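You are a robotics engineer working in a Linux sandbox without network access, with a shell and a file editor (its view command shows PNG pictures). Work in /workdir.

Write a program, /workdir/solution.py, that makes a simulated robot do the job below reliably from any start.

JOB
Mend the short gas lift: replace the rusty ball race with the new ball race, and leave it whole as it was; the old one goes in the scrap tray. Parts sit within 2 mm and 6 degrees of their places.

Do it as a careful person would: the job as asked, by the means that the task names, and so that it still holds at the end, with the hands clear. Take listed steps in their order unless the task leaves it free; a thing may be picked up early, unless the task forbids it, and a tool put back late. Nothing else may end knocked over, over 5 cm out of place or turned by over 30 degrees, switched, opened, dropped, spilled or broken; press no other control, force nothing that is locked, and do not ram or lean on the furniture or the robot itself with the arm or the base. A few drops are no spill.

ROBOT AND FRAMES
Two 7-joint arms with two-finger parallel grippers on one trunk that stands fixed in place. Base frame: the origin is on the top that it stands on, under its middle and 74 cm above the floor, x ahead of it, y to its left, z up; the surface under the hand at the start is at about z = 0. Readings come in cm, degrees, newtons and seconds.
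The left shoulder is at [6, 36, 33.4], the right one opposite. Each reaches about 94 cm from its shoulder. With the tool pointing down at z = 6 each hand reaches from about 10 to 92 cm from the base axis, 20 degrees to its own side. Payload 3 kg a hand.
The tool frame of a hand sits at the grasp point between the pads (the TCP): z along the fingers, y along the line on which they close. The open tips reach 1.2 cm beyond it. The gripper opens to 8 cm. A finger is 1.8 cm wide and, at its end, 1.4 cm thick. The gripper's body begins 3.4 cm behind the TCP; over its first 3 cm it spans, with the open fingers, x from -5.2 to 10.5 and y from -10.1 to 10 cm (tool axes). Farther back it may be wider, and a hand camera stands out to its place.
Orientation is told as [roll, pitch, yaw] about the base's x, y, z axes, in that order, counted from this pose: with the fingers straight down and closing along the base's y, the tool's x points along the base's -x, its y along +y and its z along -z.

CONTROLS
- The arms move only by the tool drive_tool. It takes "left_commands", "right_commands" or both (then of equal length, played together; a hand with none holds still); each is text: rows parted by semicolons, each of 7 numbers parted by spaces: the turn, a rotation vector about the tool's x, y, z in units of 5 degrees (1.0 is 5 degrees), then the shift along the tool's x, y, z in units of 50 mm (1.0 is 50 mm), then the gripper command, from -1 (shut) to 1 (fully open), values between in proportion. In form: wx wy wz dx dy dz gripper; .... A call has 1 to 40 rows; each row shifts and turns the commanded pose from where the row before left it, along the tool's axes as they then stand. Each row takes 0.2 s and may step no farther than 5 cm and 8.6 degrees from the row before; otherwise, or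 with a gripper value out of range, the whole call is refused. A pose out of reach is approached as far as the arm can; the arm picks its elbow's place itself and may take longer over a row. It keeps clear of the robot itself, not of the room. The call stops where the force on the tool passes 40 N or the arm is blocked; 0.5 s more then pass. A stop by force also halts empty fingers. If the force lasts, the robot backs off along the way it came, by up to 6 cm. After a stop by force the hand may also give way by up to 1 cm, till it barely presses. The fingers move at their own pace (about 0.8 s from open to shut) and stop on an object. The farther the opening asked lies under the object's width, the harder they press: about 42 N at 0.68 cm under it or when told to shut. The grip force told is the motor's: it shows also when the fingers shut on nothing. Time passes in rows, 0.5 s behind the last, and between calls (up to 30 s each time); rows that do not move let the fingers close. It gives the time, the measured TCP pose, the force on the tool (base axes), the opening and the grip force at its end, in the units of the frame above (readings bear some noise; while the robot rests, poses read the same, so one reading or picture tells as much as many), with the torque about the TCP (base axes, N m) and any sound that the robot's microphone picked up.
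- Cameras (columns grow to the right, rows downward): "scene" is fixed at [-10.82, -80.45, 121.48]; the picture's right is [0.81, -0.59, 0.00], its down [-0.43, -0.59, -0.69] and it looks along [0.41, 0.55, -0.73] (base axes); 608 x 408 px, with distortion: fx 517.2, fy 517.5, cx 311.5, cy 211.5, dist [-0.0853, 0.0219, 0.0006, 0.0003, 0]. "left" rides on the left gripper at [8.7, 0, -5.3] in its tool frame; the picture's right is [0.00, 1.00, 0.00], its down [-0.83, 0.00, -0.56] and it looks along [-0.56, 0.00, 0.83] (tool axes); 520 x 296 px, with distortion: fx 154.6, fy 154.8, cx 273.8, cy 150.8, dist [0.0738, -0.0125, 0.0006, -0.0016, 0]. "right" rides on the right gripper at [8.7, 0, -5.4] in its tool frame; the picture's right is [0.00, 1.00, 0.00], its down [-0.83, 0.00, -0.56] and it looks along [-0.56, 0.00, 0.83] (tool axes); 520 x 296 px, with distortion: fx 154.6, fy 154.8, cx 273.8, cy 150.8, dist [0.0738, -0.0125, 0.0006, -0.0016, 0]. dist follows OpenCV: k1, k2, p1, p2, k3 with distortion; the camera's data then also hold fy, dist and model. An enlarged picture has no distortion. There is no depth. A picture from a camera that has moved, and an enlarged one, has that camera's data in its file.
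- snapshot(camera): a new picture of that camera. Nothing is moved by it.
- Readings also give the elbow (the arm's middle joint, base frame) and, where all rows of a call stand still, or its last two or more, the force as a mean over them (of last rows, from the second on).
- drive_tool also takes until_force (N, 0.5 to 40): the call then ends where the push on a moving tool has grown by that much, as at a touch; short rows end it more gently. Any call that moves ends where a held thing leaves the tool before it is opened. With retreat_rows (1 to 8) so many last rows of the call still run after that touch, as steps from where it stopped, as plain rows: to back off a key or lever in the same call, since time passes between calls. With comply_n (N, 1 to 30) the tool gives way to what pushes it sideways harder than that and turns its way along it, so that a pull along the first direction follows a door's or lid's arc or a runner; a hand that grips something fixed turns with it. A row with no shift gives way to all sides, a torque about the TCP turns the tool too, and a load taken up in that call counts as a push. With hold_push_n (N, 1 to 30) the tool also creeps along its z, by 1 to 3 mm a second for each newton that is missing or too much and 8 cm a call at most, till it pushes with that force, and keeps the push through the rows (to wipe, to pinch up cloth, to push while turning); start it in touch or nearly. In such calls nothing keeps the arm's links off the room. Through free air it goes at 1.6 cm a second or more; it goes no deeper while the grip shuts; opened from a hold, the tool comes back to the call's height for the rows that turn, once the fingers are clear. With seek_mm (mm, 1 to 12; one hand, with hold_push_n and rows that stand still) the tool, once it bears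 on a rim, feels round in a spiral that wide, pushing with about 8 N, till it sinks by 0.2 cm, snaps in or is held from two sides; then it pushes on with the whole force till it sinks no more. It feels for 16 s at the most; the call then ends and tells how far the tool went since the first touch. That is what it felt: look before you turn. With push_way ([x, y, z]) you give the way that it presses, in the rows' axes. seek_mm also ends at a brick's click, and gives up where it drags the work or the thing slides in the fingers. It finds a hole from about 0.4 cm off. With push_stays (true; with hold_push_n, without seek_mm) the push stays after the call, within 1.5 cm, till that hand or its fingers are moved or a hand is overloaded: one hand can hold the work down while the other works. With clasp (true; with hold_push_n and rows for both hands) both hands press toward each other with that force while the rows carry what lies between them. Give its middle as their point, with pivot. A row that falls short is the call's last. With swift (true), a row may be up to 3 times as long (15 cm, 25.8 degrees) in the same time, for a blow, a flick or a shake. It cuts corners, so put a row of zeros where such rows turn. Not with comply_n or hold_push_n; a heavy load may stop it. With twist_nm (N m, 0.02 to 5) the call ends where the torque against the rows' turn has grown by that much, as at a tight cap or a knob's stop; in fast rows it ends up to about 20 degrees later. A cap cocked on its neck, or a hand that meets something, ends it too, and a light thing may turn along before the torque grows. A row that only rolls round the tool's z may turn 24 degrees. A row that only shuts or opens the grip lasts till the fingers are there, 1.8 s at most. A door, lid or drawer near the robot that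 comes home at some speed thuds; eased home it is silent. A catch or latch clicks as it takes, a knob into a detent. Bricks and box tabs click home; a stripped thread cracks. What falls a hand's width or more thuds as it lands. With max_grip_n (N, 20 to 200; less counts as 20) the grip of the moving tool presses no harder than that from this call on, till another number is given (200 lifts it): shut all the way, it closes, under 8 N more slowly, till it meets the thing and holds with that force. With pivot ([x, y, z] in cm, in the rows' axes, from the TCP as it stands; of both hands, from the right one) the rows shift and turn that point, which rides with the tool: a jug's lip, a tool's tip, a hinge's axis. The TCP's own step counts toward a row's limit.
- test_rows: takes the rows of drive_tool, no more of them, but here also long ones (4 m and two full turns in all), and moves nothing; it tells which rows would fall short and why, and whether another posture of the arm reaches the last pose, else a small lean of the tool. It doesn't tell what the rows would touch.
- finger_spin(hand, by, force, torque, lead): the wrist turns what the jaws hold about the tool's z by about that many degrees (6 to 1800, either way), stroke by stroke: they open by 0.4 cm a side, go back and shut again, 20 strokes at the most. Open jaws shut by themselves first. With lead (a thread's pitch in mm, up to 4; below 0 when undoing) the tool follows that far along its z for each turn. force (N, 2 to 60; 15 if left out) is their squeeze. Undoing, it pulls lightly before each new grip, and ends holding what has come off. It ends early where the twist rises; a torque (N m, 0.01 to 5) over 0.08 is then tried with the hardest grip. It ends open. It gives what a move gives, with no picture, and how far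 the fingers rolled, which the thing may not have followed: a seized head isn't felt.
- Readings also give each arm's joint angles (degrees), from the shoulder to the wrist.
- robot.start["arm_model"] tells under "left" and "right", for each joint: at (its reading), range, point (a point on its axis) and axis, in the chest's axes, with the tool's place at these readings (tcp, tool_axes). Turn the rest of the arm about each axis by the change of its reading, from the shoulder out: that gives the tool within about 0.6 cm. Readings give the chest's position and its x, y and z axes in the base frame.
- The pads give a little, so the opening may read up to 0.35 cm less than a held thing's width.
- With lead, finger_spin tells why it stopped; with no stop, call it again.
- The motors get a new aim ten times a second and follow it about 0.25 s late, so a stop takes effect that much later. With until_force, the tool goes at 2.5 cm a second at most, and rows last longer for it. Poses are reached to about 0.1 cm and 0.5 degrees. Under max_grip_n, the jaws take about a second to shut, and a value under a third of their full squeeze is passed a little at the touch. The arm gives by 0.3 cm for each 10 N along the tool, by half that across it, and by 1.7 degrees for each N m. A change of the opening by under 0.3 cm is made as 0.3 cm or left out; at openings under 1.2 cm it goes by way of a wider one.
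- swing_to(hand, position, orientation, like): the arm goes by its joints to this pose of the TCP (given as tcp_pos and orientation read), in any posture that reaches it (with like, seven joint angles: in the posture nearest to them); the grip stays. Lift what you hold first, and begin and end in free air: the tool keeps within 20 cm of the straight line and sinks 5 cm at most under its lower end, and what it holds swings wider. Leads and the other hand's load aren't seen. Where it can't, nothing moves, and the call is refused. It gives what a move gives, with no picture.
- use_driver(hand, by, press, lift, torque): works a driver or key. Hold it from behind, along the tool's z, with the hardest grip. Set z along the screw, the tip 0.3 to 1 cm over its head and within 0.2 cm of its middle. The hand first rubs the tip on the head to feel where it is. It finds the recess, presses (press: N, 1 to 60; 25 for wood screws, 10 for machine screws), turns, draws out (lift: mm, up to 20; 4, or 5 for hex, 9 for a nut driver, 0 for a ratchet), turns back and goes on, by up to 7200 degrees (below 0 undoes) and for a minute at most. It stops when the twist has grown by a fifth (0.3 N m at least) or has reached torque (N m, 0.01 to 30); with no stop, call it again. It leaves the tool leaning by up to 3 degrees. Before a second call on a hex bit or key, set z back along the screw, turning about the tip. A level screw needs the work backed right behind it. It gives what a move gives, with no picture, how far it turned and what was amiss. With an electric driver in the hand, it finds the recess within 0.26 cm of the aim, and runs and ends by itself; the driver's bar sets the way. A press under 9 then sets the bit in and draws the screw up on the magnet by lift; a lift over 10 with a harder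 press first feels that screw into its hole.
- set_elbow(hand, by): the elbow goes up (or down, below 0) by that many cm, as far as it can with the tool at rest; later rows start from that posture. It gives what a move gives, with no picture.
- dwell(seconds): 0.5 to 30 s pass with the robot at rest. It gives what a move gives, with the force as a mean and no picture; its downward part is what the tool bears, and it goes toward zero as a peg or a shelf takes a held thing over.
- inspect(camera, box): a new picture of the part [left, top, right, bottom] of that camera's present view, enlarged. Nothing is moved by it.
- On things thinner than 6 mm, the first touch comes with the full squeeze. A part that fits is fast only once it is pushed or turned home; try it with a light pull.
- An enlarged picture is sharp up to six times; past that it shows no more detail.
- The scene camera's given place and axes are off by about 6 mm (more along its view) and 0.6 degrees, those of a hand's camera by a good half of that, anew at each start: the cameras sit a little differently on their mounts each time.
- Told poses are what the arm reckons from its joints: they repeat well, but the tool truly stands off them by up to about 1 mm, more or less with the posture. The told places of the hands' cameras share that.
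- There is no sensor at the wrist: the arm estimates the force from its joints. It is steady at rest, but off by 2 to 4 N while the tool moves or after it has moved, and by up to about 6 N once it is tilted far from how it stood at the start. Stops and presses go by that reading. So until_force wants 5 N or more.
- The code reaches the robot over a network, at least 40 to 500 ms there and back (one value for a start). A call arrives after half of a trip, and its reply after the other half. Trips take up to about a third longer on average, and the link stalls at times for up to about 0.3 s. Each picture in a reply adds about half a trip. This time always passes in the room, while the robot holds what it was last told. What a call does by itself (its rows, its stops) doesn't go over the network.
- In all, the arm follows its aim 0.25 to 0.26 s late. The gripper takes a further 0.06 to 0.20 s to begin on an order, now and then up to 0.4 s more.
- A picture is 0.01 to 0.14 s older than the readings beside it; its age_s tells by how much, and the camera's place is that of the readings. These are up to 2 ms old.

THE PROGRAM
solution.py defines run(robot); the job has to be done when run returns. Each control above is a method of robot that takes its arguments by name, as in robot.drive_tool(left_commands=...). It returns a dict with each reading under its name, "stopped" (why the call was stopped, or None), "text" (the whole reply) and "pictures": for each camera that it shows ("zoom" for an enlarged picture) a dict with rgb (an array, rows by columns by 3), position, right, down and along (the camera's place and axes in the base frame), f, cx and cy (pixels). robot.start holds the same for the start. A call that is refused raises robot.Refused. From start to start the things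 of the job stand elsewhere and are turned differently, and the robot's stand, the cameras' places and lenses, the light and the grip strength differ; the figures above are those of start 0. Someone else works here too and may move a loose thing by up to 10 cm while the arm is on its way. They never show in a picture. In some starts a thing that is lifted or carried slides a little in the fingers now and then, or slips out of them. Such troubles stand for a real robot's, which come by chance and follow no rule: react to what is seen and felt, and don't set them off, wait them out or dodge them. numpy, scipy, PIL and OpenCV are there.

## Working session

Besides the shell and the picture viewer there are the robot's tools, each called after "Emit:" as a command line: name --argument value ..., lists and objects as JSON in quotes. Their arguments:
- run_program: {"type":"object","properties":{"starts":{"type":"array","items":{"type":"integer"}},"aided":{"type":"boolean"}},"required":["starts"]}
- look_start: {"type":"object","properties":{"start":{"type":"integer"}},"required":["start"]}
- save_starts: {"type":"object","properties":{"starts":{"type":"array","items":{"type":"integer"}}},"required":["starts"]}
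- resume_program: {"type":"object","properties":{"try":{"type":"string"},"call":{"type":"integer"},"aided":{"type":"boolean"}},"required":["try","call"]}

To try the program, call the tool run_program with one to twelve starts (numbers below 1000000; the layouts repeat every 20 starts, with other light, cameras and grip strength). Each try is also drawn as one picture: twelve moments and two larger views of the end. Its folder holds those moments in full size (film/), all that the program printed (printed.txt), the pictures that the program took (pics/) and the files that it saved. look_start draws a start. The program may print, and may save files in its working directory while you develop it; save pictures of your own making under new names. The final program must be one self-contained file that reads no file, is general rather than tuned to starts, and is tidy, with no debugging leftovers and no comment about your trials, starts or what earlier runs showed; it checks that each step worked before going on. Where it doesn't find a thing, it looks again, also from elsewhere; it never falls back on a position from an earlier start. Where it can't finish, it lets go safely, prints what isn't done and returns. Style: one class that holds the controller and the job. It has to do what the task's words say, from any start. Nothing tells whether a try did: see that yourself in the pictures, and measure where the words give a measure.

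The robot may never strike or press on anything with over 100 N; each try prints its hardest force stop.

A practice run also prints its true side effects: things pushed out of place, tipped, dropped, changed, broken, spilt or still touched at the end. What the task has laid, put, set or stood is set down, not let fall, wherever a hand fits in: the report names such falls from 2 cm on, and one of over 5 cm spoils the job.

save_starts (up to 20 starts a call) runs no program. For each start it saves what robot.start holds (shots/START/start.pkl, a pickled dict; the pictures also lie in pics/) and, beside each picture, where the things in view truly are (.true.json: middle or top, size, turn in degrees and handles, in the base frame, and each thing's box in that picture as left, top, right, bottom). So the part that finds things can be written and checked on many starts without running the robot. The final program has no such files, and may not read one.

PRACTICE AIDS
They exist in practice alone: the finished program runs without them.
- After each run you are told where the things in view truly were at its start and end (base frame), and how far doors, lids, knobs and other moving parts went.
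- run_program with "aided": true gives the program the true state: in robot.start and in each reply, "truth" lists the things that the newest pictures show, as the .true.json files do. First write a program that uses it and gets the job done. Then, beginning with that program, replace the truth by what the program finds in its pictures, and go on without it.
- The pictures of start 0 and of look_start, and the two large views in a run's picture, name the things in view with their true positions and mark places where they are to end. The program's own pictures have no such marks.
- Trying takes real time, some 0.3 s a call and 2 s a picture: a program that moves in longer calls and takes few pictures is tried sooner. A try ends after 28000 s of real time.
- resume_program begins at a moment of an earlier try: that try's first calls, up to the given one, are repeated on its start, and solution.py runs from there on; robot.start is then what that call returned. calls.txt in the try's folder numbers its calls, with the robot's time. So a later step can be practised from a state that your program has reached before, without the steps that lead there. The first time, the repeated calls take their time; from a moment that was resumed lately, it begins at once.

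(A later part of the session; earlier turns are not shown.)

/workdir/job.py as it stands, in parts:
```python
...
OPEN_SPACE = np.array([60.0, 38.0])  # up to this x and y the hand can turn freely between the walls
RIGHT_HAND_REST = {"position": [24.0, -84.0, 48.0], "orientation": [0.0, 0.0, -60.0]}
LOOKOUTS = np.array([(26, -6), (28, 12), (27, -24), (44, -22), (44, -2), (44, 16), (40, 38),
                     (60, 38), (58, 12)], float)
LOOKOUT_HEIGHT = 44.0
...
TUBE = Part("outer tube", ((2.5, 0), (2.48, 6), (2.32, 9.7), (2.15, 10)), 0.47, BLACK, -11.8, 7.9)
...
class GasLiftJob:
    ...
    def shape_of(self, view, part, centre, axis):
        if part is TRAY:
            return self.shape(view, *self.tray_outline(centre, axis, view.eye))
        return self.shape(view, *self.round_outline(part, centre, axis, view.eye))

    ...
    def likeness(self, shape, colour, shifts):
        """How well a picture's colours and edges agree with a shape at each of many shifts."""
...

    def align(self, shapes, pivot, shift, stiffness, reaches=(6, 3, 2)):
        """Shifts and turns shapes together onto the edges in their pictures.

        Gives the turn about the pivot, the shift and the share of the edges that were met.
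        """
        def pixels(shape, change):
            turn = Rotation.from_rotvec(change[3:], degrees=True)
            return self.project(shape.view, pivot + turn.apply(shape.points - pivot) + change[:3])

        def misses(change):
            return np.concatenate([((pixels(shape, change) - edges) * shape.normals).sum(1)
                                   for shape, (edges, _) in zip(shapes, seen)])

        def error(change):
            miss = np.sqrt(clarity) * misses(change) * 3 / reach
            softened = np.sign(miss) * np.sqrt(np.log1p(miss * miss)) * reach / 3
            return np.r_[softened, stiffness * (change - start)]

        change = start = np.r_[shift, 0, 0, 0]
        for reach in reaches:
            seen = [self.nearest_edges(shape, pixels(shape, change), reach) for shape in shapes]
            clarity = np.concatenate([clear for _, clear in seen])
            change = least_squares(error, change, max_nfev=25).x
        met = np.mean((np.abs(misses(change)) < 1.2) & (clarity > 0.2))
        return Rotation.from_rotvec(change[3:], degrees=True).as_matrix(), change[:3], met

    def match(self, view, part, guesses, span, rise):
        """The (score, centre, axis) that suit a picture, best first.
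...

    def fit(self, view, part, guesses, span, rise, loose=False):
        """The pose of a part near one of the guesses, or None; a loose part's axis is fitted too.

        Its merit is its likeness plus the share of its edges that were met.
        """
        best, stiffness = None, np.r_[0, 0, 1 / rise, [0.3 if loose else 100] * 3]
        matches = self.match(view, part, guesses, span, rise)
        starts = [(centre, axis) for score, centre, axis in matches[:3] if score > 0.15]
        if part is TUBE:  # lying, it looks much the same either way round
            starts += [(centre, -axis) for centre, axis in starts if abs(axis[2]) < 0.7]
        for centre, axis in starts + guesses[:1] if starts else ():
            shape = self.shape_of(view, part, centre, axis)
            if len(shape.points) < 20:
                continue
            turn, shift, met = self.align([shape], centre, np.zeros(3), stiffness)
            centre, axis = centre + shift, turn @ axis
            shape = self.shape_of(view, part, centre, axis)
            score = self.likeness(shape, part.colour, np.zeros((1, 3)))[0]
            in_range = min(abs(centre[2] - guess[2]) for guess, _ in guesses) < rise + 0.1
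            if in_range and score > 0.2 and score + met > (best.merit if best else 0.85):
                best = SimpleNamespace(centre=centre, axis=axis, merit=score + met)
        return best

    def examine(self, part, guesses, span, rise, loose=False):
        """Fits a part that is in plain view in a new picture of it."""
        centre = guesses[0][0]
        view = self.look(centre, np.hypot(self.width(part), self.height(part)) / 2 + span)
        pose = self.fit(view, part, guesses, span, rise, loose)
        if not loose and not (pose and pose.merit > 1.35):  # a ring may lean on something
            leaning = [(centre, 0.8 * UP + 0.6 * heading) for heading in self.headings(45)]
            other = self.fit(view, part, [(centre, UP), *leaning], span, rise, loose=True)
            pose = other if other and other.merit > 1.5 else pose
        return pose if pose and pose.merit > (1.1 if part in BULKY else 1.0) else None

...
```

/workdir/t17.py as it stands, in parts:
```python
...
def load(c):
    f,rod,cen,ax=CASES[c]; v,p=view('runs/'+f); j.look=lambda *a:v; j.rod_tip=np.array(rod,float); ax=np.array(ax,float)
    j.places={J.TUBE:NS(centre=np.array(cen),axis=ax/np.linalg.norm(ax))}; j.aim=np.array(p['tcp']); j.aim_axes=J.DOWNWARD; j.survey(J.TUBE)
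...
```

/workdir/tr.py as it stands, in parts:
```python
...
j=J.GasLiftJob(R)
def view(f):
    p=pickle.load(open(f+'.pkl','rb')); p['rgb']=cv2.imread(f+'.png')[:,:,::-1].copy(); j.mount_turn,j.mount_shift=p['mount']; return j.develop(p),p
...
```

```bash
cd /workdir && python - <<'E'
s=open('job.py').read()
def rep(a,b):
    global s
    assert s.count(a)==1,(s.count(a),a)
    s=s.replace(a,b)
i=s.index('    def fit(self, view'); k=s.index('    def examine(')
print(s[i:k])
s=s[:i]+'''    def settle(self, view, part, centre, axis, stiffness, reaches):
        """A part's centre and axis once its outline is aligned, and the share of edges met."""
        shape = self.shape_of(view, part, centre, axis)
        if len(shape.points) < 20:
            return centre, axis, 0
        turn, shift, met = self.align([shape], centre, np.zeros(3), stiffness, reaches)
        return centre + shift, turn @ axis, met

    def fit(self, view, part, guesses, span, rise, loose=False):
        """The pose of a part near one of the guesses, or None; a loose part's axis is fitted too.

        Its merit is its likeness plus the share of its edges that were met.
        """
        best, stiffness = None, np.r_[0, 0, 1 / rise, [0.3 if loose else 100] * 3]
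        matches = [(centre, axis) for score, centre, axis
                   in self.match(view, part, guesses, span, rise) if score > 0.15]
        starts = matches[:3] + guesses[:1] if matches else []
        if part is TUBE:  # lying, it looks much the same either way round
            starts += [self.settle(view, part, centre, way * axis, stiffness, (10, 6, 3))[:2]
                       for (centre, axis), way in product(matches[:6], (1, -1))
                       if abs(axis[2]) < 0.7]
        for start in starts:
            centre, axis, met = self.settle(view, part, *start, stiffness, (6, 3, 2))
            shape = self.shape_of(view, part, centre, axis)
            score = self.likeness(shape, part.colour, np.zeros((1, 3)))[0]
            in_range = min(abs(centre[2] - guess[2]) for guess, _ in guesses) < rise + 0.1
            if in_range and score > 0.2 and score + met > (best.merit if best else 0.85):
                best = SimpleNamespace(centre=centre, axis=axis, merit=score + met)
        return best

'''+s[k:]
rep("def align(self, shapes, pivot, shift, stiffness, reaches=(6, 3, 2)):","def align(self, shapes, pivot, shift, stiffness, reaches):")
rep("(60, 38), (58, 12)], float)","(60, 38), (58, 12), (20, 3)], float)")
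open('job.py','w').write(s)
E
awk 'length>100' job.py; cat > t25.py <<'E'
"""New fit against the stored results."""
import pickle,numpy as np,glob,job as J,sys,os
from tr import j,view
np.set_printoptions(suppress=True,precision=2,linewidth=200)
parts={p.name:p for p in J.WORN+J.MENDED+[J.TRAY]}
same=0
for d in sorted(glob.glob('runs/043*'))[int(sys.argv[1])::2]:
    f=open(d+'/fits.pkl','rb')
    while True:
        try: n,name,guesses,span,rise,loose,c=pickle.load(f)
        except EOFError: break
        if name!='outer tube' and n%5: continue
        v,p=view(d+'/v%03d'%n); a=j.fit(v,parts[name],guesses,span,rise,loose)
        if (a is None)!=(c is None) or (a and np.abs(a.centre-c).max()>0.1):
            T=[t['centre'] for t in p['truth'] if t['name']==name]
            if name!='new ball race': print(d[5:],n,name,span,c,a and (a.centre,a.axis,round(a.merit,2)),T)
        else: same+=1
print('same',same)
E
(timeout 550 python t25.py 0 > v/a0.txt 2>&1 & timeout 550 python t25.py 1 > v/a1.txt 2>&1; wait); cat v/a0.txt v/a1.txt | sed 's/array//g; s/np.float64//' | cut -c1-200
```

```text
    def fit(self, view, part, guesses, span, rise, loose=False):
        """The pose of a part near one of the guesses, or None; a loose part's axis is fitted too.

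        Its merit is its likeness plus the share of its edges that were met.
        """
        best, stiffness = None, np.r_[0, 0, 1 / rise, [0.3 if loose else 100] * 3]
        matches = self.match(view, part, guesses, span, rise)
        starts = [(centre, axis) for score, centre, axis in matches[:3] if score > 0.15]
        if part is TUBE:  # lying, it looks much the same either way round
            starts += [(centre, -axis) for centre, axis in starts if abs(axis[2]) < 0.7]
        for centre, axis in starts + guesses[:1] if starts else ():
            shape = self.shape_of(view, part, centre, axis)
            if len(shape.points) < 20:
                continue
            turn, shift, met = self.align([shape], centre, np.zeros(3), stiffness)
            centre, axis = centre + shift, turn @ axis
            shape = self.shape_of(view, part, centre, axis)
            score = self.likeness(shape, part.colour, np.zeros((1, 3)))[0]
            in_range = min(abs(centre[2] - guess[2]) for guess, _ in guesses) < rise + 0.1
            if in_range and score > 0.2 and score + met > (best.merit if best else 0.85):
                best = SimpleNamespace(centre=centre, axis=axis, merit=score + met)
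        return best


043_start323 35 outer tube 2 [29.8  23.43  2.84] (([29.9 , 23.7 ,  2.41]), ([-1.  , -0.09, -0.01]), (1.28)) [[29.8, 23.6, 2.5]]
043_start323 42 outer tube 2 None (([36.89, -0.71,  2.87]), ([-0.  , -0.99,  0.13]), (0.86)) [[29.8, 23.6, 2.5]]
same 260
043_start324 29 outer tube 2 None (([36.56,  0.68,  3.86]), ([-0.05, -0.98,  0.19]), (0.87)) [[58.4, 8.3, 2.5]]
043_start324 36 outer tube 1.5 [58.26  8.47  2.3 ] (([58.43,  8.47,  2.32]), ([ 1.  , -0.07, -0.02]), (1.51)) [[58.4, 8.3, 2.5]]
043_start324 63 outer tube 2 [58.91  7.38  1.74] (([58.86,  7.26,  1.88]), ([ 1.  , -0.06,  0.02]), (1.57)) [[58.5, 7.4, 2.4]]
043_start324 66 outer tube 1.5 [58.55  7.5   2.26] (([58.39,  7.56,  2.37]), ([-0.98,  0.16,  0.12]), (1.57)) [[58.5, 7.4, 2.4]]
043_start324 72 outer tube 1.5 [58.38  7.55  2.37] (([58.53,  7.48,  2.3 ]), ([ 1.  , -0.04,  0.01]), (1.6)) [[58.5, 7.4, 2.4]]
043_start324 79 outer tube 1.5 [59.35 12.21  0.95] (([59.22, 12.24,  2.15]), ([ 1.  , -0.08,  0.01]), (1.54)) [[58.9, 12.1, 2.5]]
043_start326 29 outer tube 2 [37.27  9.04  3.88] (([37.22,  9.03,  4.17]), ([-0.28, -0.88,  0.38]), (1.42)) [[37.0, 9.1, 4.3]]
same 297
```

```bash
cd /workdir && cp job.py solution.py && md5sum solution.py && grep -n "open(\|pickle\|truth\|imwrite" solution.py
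```

```text
4069d5ec09d5321c07fda8760107edf6  solution.py
```

Emit:
run_program --starts '[1000,1001,1002,1003,1004,1005,1006,1007,1008,1009,1010,1011]'

```text
start 1000: the program ran to its end; ended at 399 s after 283 calls; force stops 0; side effects: none; picture: runs/044_start1000/film.png
truly, at the start (base frame, cm): new ball race middle [24.0, -9.0, 2.0], turned -90.0 degrees; outer tube middle [32.0, -22.0, 15.5], turned -90.0 degrees; nylon washer middle [32.0, -22.0, 20.6], turned -90.0 degrees; end washer middle [32.0, -22.0, 21.0], turned -90.0 degrees; retaining cap middle [32.0, -22.0, 22.0], turned -90.0 degrees; lift scrap top [35.0, 0.0, 1.3], turned -90.0 degrees; gas lift leaflet middle [60.6, -16.2, 13.3], turned -87.0 degrees; scrap tray middle [35.0, 0.0, 2.2], turned -90.0 degrees
truly, at the end (base frame, cm): outer tube middle [32.1, -22.0, 15.5], turned -90.0 degrees; nylon washer middle [32.1, -22.0, 20.6], turned -90.0 degrees; end washer middle [32.0, -22.0, 21.0], turned -90.0 degrees; retaining cap middle [32.0, -22.0, 22.0], turned -90.0 degrees; rusty ball race middle [35.4, 0.1, 1.6], turned -90.0 degrees; lift scrap top [35.0, 0.0, 1.3], turned -90.0 degrees; scrap tray middle [35.0, 0.0, 2.2], turned -90.0 degrees
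Done: find the lift, the new race and the tray.
Done: take the lift apart.
Done: put the rusty race in the scrap tray.
Done: put the lift together with the new race.
Done: press the cap home.
Done: check that the rusty race is still in the tray.

start 1001: the program ran to its end; ended at 400 s after 280 calls; force stops 0; side effects: none; picture: runs/044_start1001/film.png
truly, at the start (base frame, cm): new ball race middle [24.0, -9.0, 2.0], turned -90.0 degrees; outer tube middle [32.0, -22.0, 15.5], turned -90.0 degrees; nylon washer middle [32.0, -22.0, 20.6], turned -90.0 degrees; end washer middle [32.0, -22.0, 21.0], turned -90.0 degrees; retaining cap middle [32.0, -22.0, 22.0], turned -90.0 degrees; lift scrap top [35.0, 0.0, 1.3], turned -90.0 degrees; gas lift leaflet middle [59.5, -26.7, 13.3], turned -86.0 degrees
truly, at the end (base frame, cm): outer tube middle [32.1, -22.0, 15.5], turned -90.0 degrees; nylon washer middle [32.0, -22.0, 20.6], turned -85.0 degrees; end washer middle [32.0, -22.0, 21.0], turned -87.0 degrees; retaining cap middle [32.0, -22.0, 22.0], turned -90.0 degrees; rusty ball race middle [35.4, 0.0, 1.6], turned -90.0 degrees; lift scrap top [35.0, 0.0, 1.3], turned -90.0 degrees; scrap tray middle [35.0, 0.0, 2.2], turned -90.0 degrees
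Done: find the lift, the new race and the tray.
The end washer has slipped out of the fingers.
Done: take the lift apart.
Done: put the rusty race in the scrap tray.
Done: put the lift together with the new race.
Done: press the cap home.
Done: check that the rusty race is still in the tray.

start 1002: the program ran to its end; ended at 429 s after 284 calls; force stops 0; side effects: none; picture: runs/044_start1002/film.png
truly, at the start (base frame, cm): new ball race middle [24.0, -9.0, 2.0], turned -90.0 degrees; outer tube middle [32.0, -22.0, 15.5], turned -90.0 degrees; nylon washer middle [32.0, -22.0, 20.6], turned -90.0 degrees; end washer middle [32.0, -22.0, 21.0], turned -90.0 degrees; retaining cap middle [32.0, -22.0, 22.0], turned -90.0 degrees; lift scrap top [35.0, 0.0, 1.3], turned -90.0 degrees; gas lift leaflet middle [58.2, -26.4, 13.3], turned -92.0 degrees
truly, at the end (base frame, cm): new ball race middle [32.0, -22.1, 19.6], turned -90.0 degrees; outer tube middle [32.0, -22.0, 15.5], turned -90.0 degrees; nylon washer middle [32.0, -22.0, 20.6], turned -61.0 degrees; end washer middle [32.0, -22.0, 21.0], turned -102.0 degrees; retaining cap middle [32.0, -22.0, 22.0], turned -105.0 degrees; rusty ball race middle [35.6, -0.1, 1.6], turned -90.0 degrees; lift scrap top [35.0, 0.0, 1.3], turned -90.0 degrees; scrap tray middle [35.0, 0.0, 2.2], turned -90.0 degrees
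Done: find the lift, the new race and the tray.
Done: take the lift apart.
Done: put the rusty race in the scrap tray.
Done: put the lift together with the new race.
Done: press the cap home.
Done: check that the rusty race is still in the tray.

start 1003: the program ran to its end; ended at 478 s after 285 calls; force stops 0; side effects: none; picture: runs/044_start1003/film.png
truly, at the start (base frame, cm): new ball race middle [24.0, -9.0, 2.0], turned -90.0 degrees; outer tube middle [32.0, -22.0, 15.5], turned -90.0 degrees; nylon washer middle [32.0, -22.0, 20.6], turned -90.0 degrees; end washer middle [32.0, -22.0, 21.0], turned -90.0 degrees; retaining cap middle [32.0, -22.0, 22.0], turned -90.0 degrees; lift scrap top [35.0, 0.0, 1.3], turned -90.0 degrees; gas lift leaflet middle [59.7, -30.1, 13.3], turned -93.0 degrees
truly, at the end (base frame, cm): outer tube middle [32.1, -22.0, 15.5], turned -90.0 degrees; nylon washer middle [32.0, -22.0, 20.6], turned -111.0 degrees; end washer middle [32.0, -22.0, 21.0], turned -90.0 degrees; retaining cap middle [32.0, -22.0, 22.0], turned -90.0 degrees; rusty ball race middle [35.4, 0.0, 1.6], turned -90.0 degrees; lift scrap top [35.0, 0.0, 1.3], turned -90.0 degrees; scrap tray middle [35.0, 0.0, 2.2], turned -90.0 degrees
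Done: find the lift, the new race and the tray.
Done: take the lift apart.
Done: put the rusty race in the scrap tray.
Done: put the lift together with the new race.
Done: press the cap home.
Done: check that the rusty race is still in the tray.

start 1004: the program ran to its end; ended at 397 s after 282 calls; force stops 0; side effects: none; picture: runs/044_start1004/film.png
truly, at the start (base frame, cm): new ball race middle [24.0, -9.0, 2.0], turned -90.0 degrees; outer tube middle [32.0, -22.0, 15.5], turned -90.0 degrees; nylon washer middle [32.0, -22.0, 20.6], turned -90.0 degrees; end washer middle [32.0, -22.0, 21.0], turned -90.0 degrees; retaining cap middle [32.0, -22.0, 22.0], turned -90.0 degrees; lift scrap top [35.0, 0.0, 1.3], turned -90.0 degrees; gas lift leaflet middle [59.9, -16.9, 13.3], turned -96.0 degrees; scrap tray middle [35.0, 0.0, 2.2], turned -90.0 degrees; clamped gas spring middle [32.0, -22.0, 11.6], turned -90.0 degrees
truly, at the end (base frame, cm): outer tube middle [32.1, -22.1, 15.5], turned -90.0 degrees; nylon washer middle [32.0, -22.1, 20.6], turned -92.0 degrees; end washer middle [32.0, -22.0, 21.0], turned -90.0 degrees; retaining cap middle [32.0, -22.0, 22.0], turned -90.0 degrees; rusty ball race middle [35.5, -0.1, 1.6], turned -90.0 degrees; lift scrap top [35.0, 0.0, 1.3], turned -90.0 degrees; scrap tray middle [35.0, 0.0, 2.2], turned -90.0 degrees
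Done: find the lift, the new race and the tray.
Done: take the lift apart.
Done: put the rusty race in the scrap tray.
Done: put the lift together with the new race.
Done: press the cap home.
Done: check that the rusty race is still in the tray.

start 1005: the program ran to its end; ended at 452 s after 284 calls; force stops 0; side effects: none; picture: runs/044_start1005/film.png
truly, at the start (base frame, cm): outer tube middle [32.0, -17.0, 15.5], turned -90.0 degrees; nylon washer middle [32.0, -17.0, 20.6], turned -90.0 degrees; end washer middle [32.0, -17.0, 21.0], turned -90.0 degrees; retaining cap middle [32.0, -17.0, 22.0], turned -90.0 degrees; lift scrap top [35.0, 5.0, 1.3], turned -90.0 degrees; gas lift leaflet middle [58.9, -12.1, 13.3], turned -92.0 degrees
truly, at the end (base frame, cm): outer tube middle [32.0, -17.1, 15.5], turned -90.0 degrees; nylon washer middle [32.0, -17.0, 20.6], turned -68.0 degrees; end washer middle [32.0, -17.0, 21.0], turned -113.0 degrees; retaining cap middle [32.0, -17.0, 22.0], turned -90.0 degrees; rusty ball race middle [35.5, 5.0, 1.6], turned -90.0 degrees; lift scrap top [35.0, 5.0, 1.3], turned -90.0 degrees; scrap tray middle [35.0, 5.0, 2.2], turned -90.0 degrees; teal t-shirt middle [14.2, -93.0, 5.1], its own corners (two of the hem, then the upper outer ends) [[16.9, -83.4, 0.2], [15.0, -88.2, 0.1], [4.6, -83.3, 1.3], [9.5, -84.9, 0.5]], the middle of its top edge [14.4, -96.5, 9.0], 12% lying open
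Done: find the lift, the new race and the tray.
Done: take the lift apart.
Done: put the rusty race in the scrap tray.
Done: put the lift together with the new race.
Done: press the cap home.
Done: check that the rusty race is still in the tray.

start 1006: the program ran to its end; ended at 520 s after 281 calls; force stops 0; side effects: none; picture: runs/044_start1006/film.png
truly, at the start (base frame, cm): new ball race middle [24.0, -9.0, 2.0], turned -90.0 degrees; outer tube middle [32.0, -22.0, 15.5], turned -90.0 degrees; nylon washer middle [32.0, -22.0, 20.6], turned -90.0 degrees; end washer middle [32.0, -22.0, 21.0], turned -90.0 degrees; retaining cap middle [32.0, -22.0, 22.0], turned -90.0 degrees; lift scrap top [35.0, 0.0, 1.3], turned -90.0 degrees; gas lift leaflet middle [59.5, -24.6, 13.3], turned -95.0 degrees; scrap tray middle [35.0, 0.0, 2.2], turned -90.0 degrees
truly, at the end (base frame, cm): outer tube middle [32.0, -22.0, 15.5], turned -90.0 degrees; nylon washer middle [32.0, -22.0, 20.6], turned -93.0 degrees; end washer middle [32.0, -22.0, 21.0], turned -90.0 degrees; retaining cap middle [32.0, -22.0, 22.0], turned -114.0 degrees; rusty ball race middle [35.4, 0.0, 1.6], turned -90.0 degrees; lift scrap top [35.0, 0.0, 1.3], turned -90.0 degrees; scrap tray middle [35.0, 0.0, 2.2], turned -90.0 degrees
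Done: find the lift, the new race and the tray.
The retaining cap has slipped out of the fingers.
Done: take the lift apart.
Done: put the rusty race in the scrap tray.
Done: put the lift together with the new race.
Done: press the cap home.
Done: check that the rusty race is still in the tray.

start 1007: the program ran to its end; ended at 402 s after 285 calls; force stops 0; side effects: none; picture: runs/044_start1007/film.png
truly, at the start (base frame, cm): new ball race middle [24.0, -4.0, 2.0], turned -90.0 degrees; outer tube middle [32.0, -17.0, 15.5], turned -90.0 degrees; nylon washer middle [32.0, -17.0, 20.6], turned -90.0 degrees; end washer middle [32.0, -17.0, 21.0], turned -90.0 degrees; retaining cap middle [32.0, -17.0, 22.0], turned -90.0 degrees; lift scrap top [35.0, 5.0, 1.3], turned -90.0 degrees; gas lift leaflet middle [57.9, -27.4, 13.3], turned -89.0 degrees
truly, at the end (base frame, cm): outer tube middle [32.1, -17.0, 15.5], turned -90.0 degrees; nylon washer middle [32.1, -17.0, 20.6], turned -66.0 degrees; end washer middle [32.0, -17.0, 21.0], turned -90.0 degrees; retaining cap middle [32.0, -17.0, 22.0], turned -90.0 degrees; rusty ball race middle [35.5, 4.9, 1.6], turned -92.0 degrees; lift scrap top [35.0, 5.0, 1.3], turned -90.0 degrees; scrap tray middle [35.0, 5.0, 2.2], turned -90.0 degrees; teal t-shirt middle [14.2, -93.0, 5.1], its own corners (two of the hem, then the upper outer ends) [[16.9, -83.4, 0.2], [15.1, -88.2, 0.1], [4.6, -83.3, 1.3], [9.5, -84.9, 0.5]], the middle of its top edge [14.5, -96.5, 9.0], 12% lying open
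Done: find the lift, the new race and the tray.
Done: take the lift apart.
Done: put the rusty race in the scrap tray.
Done: put the lift together with the new race.
Done: press the cap home.
Done: check that the rusty race is still in the tray.

start 1008: the program ran to its end; ended at 432 s after 305 calls; force stops 0; side effects: none; picture: runs/044_start1008/film.png
truly, at the start (base frame, cm): new ball race middle [24.0, -9.0, 2.0], turned -90.0 degrees; outer tube middle [32.0, -22.0, 15.5], turned -90.0 degrees; nylon washer middle [32.0, -22.0, 20.6], turned -90.0 degrees; end washer middle [32.0, -22.0, 21.0], turned -90.0 degrees; retaining cap middle [32.0, -22.0, 22.0], turned -90.0 degrees; lift scrap top [26.8, 0.0, 1.3], turned -8.0 degrees; gas lift leaflet middle [58.3, -15.5, 13.3], turned -89.0 degrees
truly, at the end (base frame, cm): new ball race middle [32.0, -22.0, 19.6], turned -90.0 degrees; outer tube middle [32.0, -22.0, 15.5], turned -90.0 degrees; nylon washer middle [32.1, -22.0, 20.6], turned -83.0 degrees; end washer middle [32.0, -22.0, 21.0], turned -90.0 degrees; retaining cap middle [32.0, -22.0, 22.0], turned -90.0 degrees; rusty ball race middle [26.8, -0.4, 1.6], turned -166.0 degrees; lift scrap top [26.8, 0.0, 1.3], turned -8.0 degrees; scrap tray middle [26.8, 0.0, 2.2], turned -8.0 degrees
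Done: find the lift, the new race and the tray.
More than the end washer came off the rod; putting it back.
Done: take the lift apart.
Done: put the rusty race in the scrap tray.
Done: put the lift together with the new race.
Done: press the cap home.
Done: check that the rusty race is still in the tray.

start 1009: the program ran to its end; ended at 484 s after 311 calls; force stops 0; side effects: none; picture: runs/044_start1009/film.png
truly, at the start (base frame, cm): new ball race middle [24.0, -9.0, 2.0], turned -90.0 degrees; outer tube middle [32.0, -22.0, 15.5], turned -90.0 degrees; nylon washer middle [32.0, -22.0, 20.6], turned -90.0 degrees; end washer middle [32.0, -22.0, 21.0], turned -90.0 degrees; retaining cap middle [32.0, -22.0, 22.0], turned -90.0 degrees; lift scrap top [35.0, 0.0, 1.3], turned -90.0 degrees; clamped gas spring middle [32.0, -22.0, 11.6], turned -90.0 degrees; gas lift leaflet middle [60.1, -31.1, 13.3], turned -91.0 degrees
truly, at the end (base frame, cm): outer tube middle [32.0, -22.1, 15.5], turned -90.0 degrees; nylon washer middle [32.1, -22.0, 20.6], turned -121.0 degrees; end washer middle [32.0, -22.0, 21.0], turned -90.0 degrees; retaining cap middle [32.0, -22.0, 22.0], turned -103.0 degrees; rusty ball race middle [35.6, 0.0, 1.6], turned -88.0 degrees; lift scrap top [35.2, 0.0, 1.3], turned -88.0 degrees; scrap tray middle [35.2, 0.0, 2.2], turned -88.0 degrees
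Done: find the lift, the new race and the tray.
The upper thrust washer has slipped out of the fingers.
Done: take the lift apart.
Done: put the rusty race in the scrap tray.
The upper thrust washer has slipped out of the fingers.
Done: put the lift together with the new race.
Done: press the cap home.
Done: check that the rusty race is still in the tray.

start 1010: the program ran to its end; ended at 552 s after 287 calls; force stops 0; side effects: none; picture: runs/044_start1010/film.png
truly, at the start (base frame, cm): new ball race middle [24.0, -4.0, 2.0], turned -90.0 degrees; outer tube middle [32.0, -17.0, 15.5], turned -90.0 degrees; nylon washer middle [32.0, -17.0, 20.6], turned -90.0 degrees; end washer middle [32.0, -17.0, 21.0], turned -90.0 degrees; retaining cap middle [32.0, -17.0, 22.0], turned -90.0 degrees; lift scrap top [35.0, 5.0, 1.3], turned -90.0 degrees; gas lift leaflet middle [59.6, -26.4, 13.3], turned -87.0 degrees; scrap tray middle [35.0, 5.0, 2.2], turned -90.0 degrees
truly, at the end (base frame, cm): outer tube middle [32.0, -17.1, 15.5], turned -90.0 degrees; nylon washer middle [32.0, -17.1, 20.6], turned -67.0 degrees; end washer middle [32.0, -17.1, 21.0], turned -74.0 degrees; retaining cap middle [32.0, -17.0, 22.0], turned -76.0 degrees; rusty ball race middle [35.4, 4.9, 1.6], turned -90.0 degrees; lift scrap top [35.0, 5.0, 1.3], turned -90.0 degrees; scrap tray middle [35.0, 5.0, 2.2], turned -90.0 degrees; teal t-shirt middle [14.2, -93.0, 5.1], its own corners (two of the hem, then the upper outer ends) [[16.9, -83.4, 0.2], [15.1, -88.2, 0.1], [4.6, -83.3, 1.3], [9.5, -84.9, 0.5]], the middle of its top edge [14.5, -96.5, 9.0], 12% lying open
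Done: find the lift, the new race and the tray.
Done: take the lift apart.
Done: put the rusty race in the scrap tray.
Done: put the lift together with the new race.
Done: press the cap home.
Done: check that the rusty race is still in the tray.

start 1011: the program ran to its end; ended at 390 s after 280 calls; force stops 0; side effects: none; picture: runs/044_start1011/film.png
truly, at the start (base frame, cm): new ball race middle [24.0, -9.0, 2.0], turned -90.0 degrees; outer tube middle [32.0, -22.0, 15.5], turned -90.0 degrees; nylon washer middle [32.0, -22.0, 20.6], turned -90.0 degrees; end washer middle [32.0, -22.0, 21.0], turned -90.0 degrees; retaining cap middle [32.0, -22.0, 22.0], turned -90.0 degrees; lift scrap top [35.0, 0.0, 1.3], turned -90.0 degrees
truly, at the end (base frame, cm): outer tube middle [32.0, -22.1, 15.5], turned -90.0 degrees; rusty ball race middle [35.4, -0.1, 1.6], turned -90.0 degrees; lift scrap top [35.0, 0.0, 1.3], turned -90.0 degrees; scrap tray middle [35.0, 0.0, 2.2], turned -90.0 degrees
Done: find the lift, the new race and the tray.
The upper thrust washer has slipped out of the fingers.
Done: take the lift apart.
Done: put the rusty race in the scrap tray.
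Done: put the lift together with the new race.
Done: press the cap home.
Done: check that the rusty race is still in the tray.
```

```bash
cd /workdir && ls runs/044_start1011; head -5 runs/044_start1011/calls.txt | cut -c1-200; ls runs/044_start1011/pics | grep png | tr '\n' ' '; cat runs/044_start1011/printed.txt
```

```text
calls.txt
film
film.png
pics
printed.txt
solution.py
1 2.6 s swing_to
2 4.5 s swing_to
3 5.8 s drive_tool
4 5.9 s inspect
5 6.0 s inspect
000_left.png 000_right.png 000_scene.png 005_zoom.png 006_zoom.png 008_zoom.png 009_zoom.png 010_zoom.png 011_zoom.png 013_zoom.png 014_zoom.png 015_zoom.png 016_zoom.png 019_zoom.png 029_zoom.png 030_zoom.png 038_zoom.png 043_zoom.png 052_zoom.png 053_zoom.png 061_zoom.png 066_zoom.png 075_zoom.png 076_zoom.png 085_zoom.png 090_zoom.png 101_zoom.png 103_zoom.png 111_zoom.png 116_zoom.png 125_zoom.png 126_zoom.png 134_zoom.png 135_zoom.png 144_zoom.png 146_zoom.png 147_zoom.png 151_zoom.png 159_zoom.png 160_zoom.png 162_zoom.png 164_zoom.png 165_zoom.png 169_zoom.png 171_zoom.png 180_zoom.png 188_zoom.png 190_zoom.png 191_zoom.png 194_zoom.png 197_zoom.png 205_zoom.png 213_zoom.png 215_zoom.png 216_zoom.png 219_zoom.png 222_zoom.png 230_zoom.png 238_zoom.png 240_zoom.png 241_zoom.png 245_zoom.png 247_zoom.png 256_zoom.png 263_zoom.png 266_zoom.png 267_zoom.png 270_zoom.png 272_zoom.png 281_zoom.png 288_zoom.png 290_zoom.png 291_zoom.png 295_zoom.png 297_zoom.png 305_zoom.png 315_zoom.png 317_zoom.png 318_zoom.png Done: find the lift, the new race and the tray.
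The upper thrust washer has slipped out of the fingers.
Done: take the lift apart.
Done: put the rusty race in the scrap tray.
Done: put the lift together with the new race.
Done: press the cap home.
Done: check that the rusty race is still in the tray.
```

```bash
cd /workdir && cat > chk.py <<'E'
"""Strip of the views over the rod, and the last view of the tray, for each try."""
import sys,glob,json,cv2,numpy as np
rows=[]
for d in sorted(glob.glob('runs/'+sys.argv[1])):
    P=[(f,json.load(open(f))) for f in sorted(glob.glob(d+'/pics/*_zoom.json'))]
    pos=lambda p:np.array(p['position'])
    over=[f for f,p in P if abs(pos(p)[0]-23.3)<1.2 and pos(p)[1]<-10.5 and 30.5<pos(p)[2]<33.5]
    files=over[-13:]+[P[-1][0]]
    ims=[]
    for f in files:
        im=cv2.imread(f[:-5]+'.png'); h,w=im.shape[:2]; s=min(h,w)
        im=cv2.resize(im[(h-s)//2:(h+s)//2,(w-s)//2:(w+s)//2],(110,110),interpolation=cv2.INTER_AREA)
        cv2.putText(im,f.split('/')[-1][:3] if ims else d.split('start')[1],(2,12),0,0.45,(0,255,255),1); ims.append(im)
    rows.append(np.hstack(ims+[np.zeros((110,110,3),np.uint8)]*(14-len(ims))))
cv2.imwrite('v/m.png',np.vstack(rows))
E
python chk.py '044*'
```

```text
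(no output)
```

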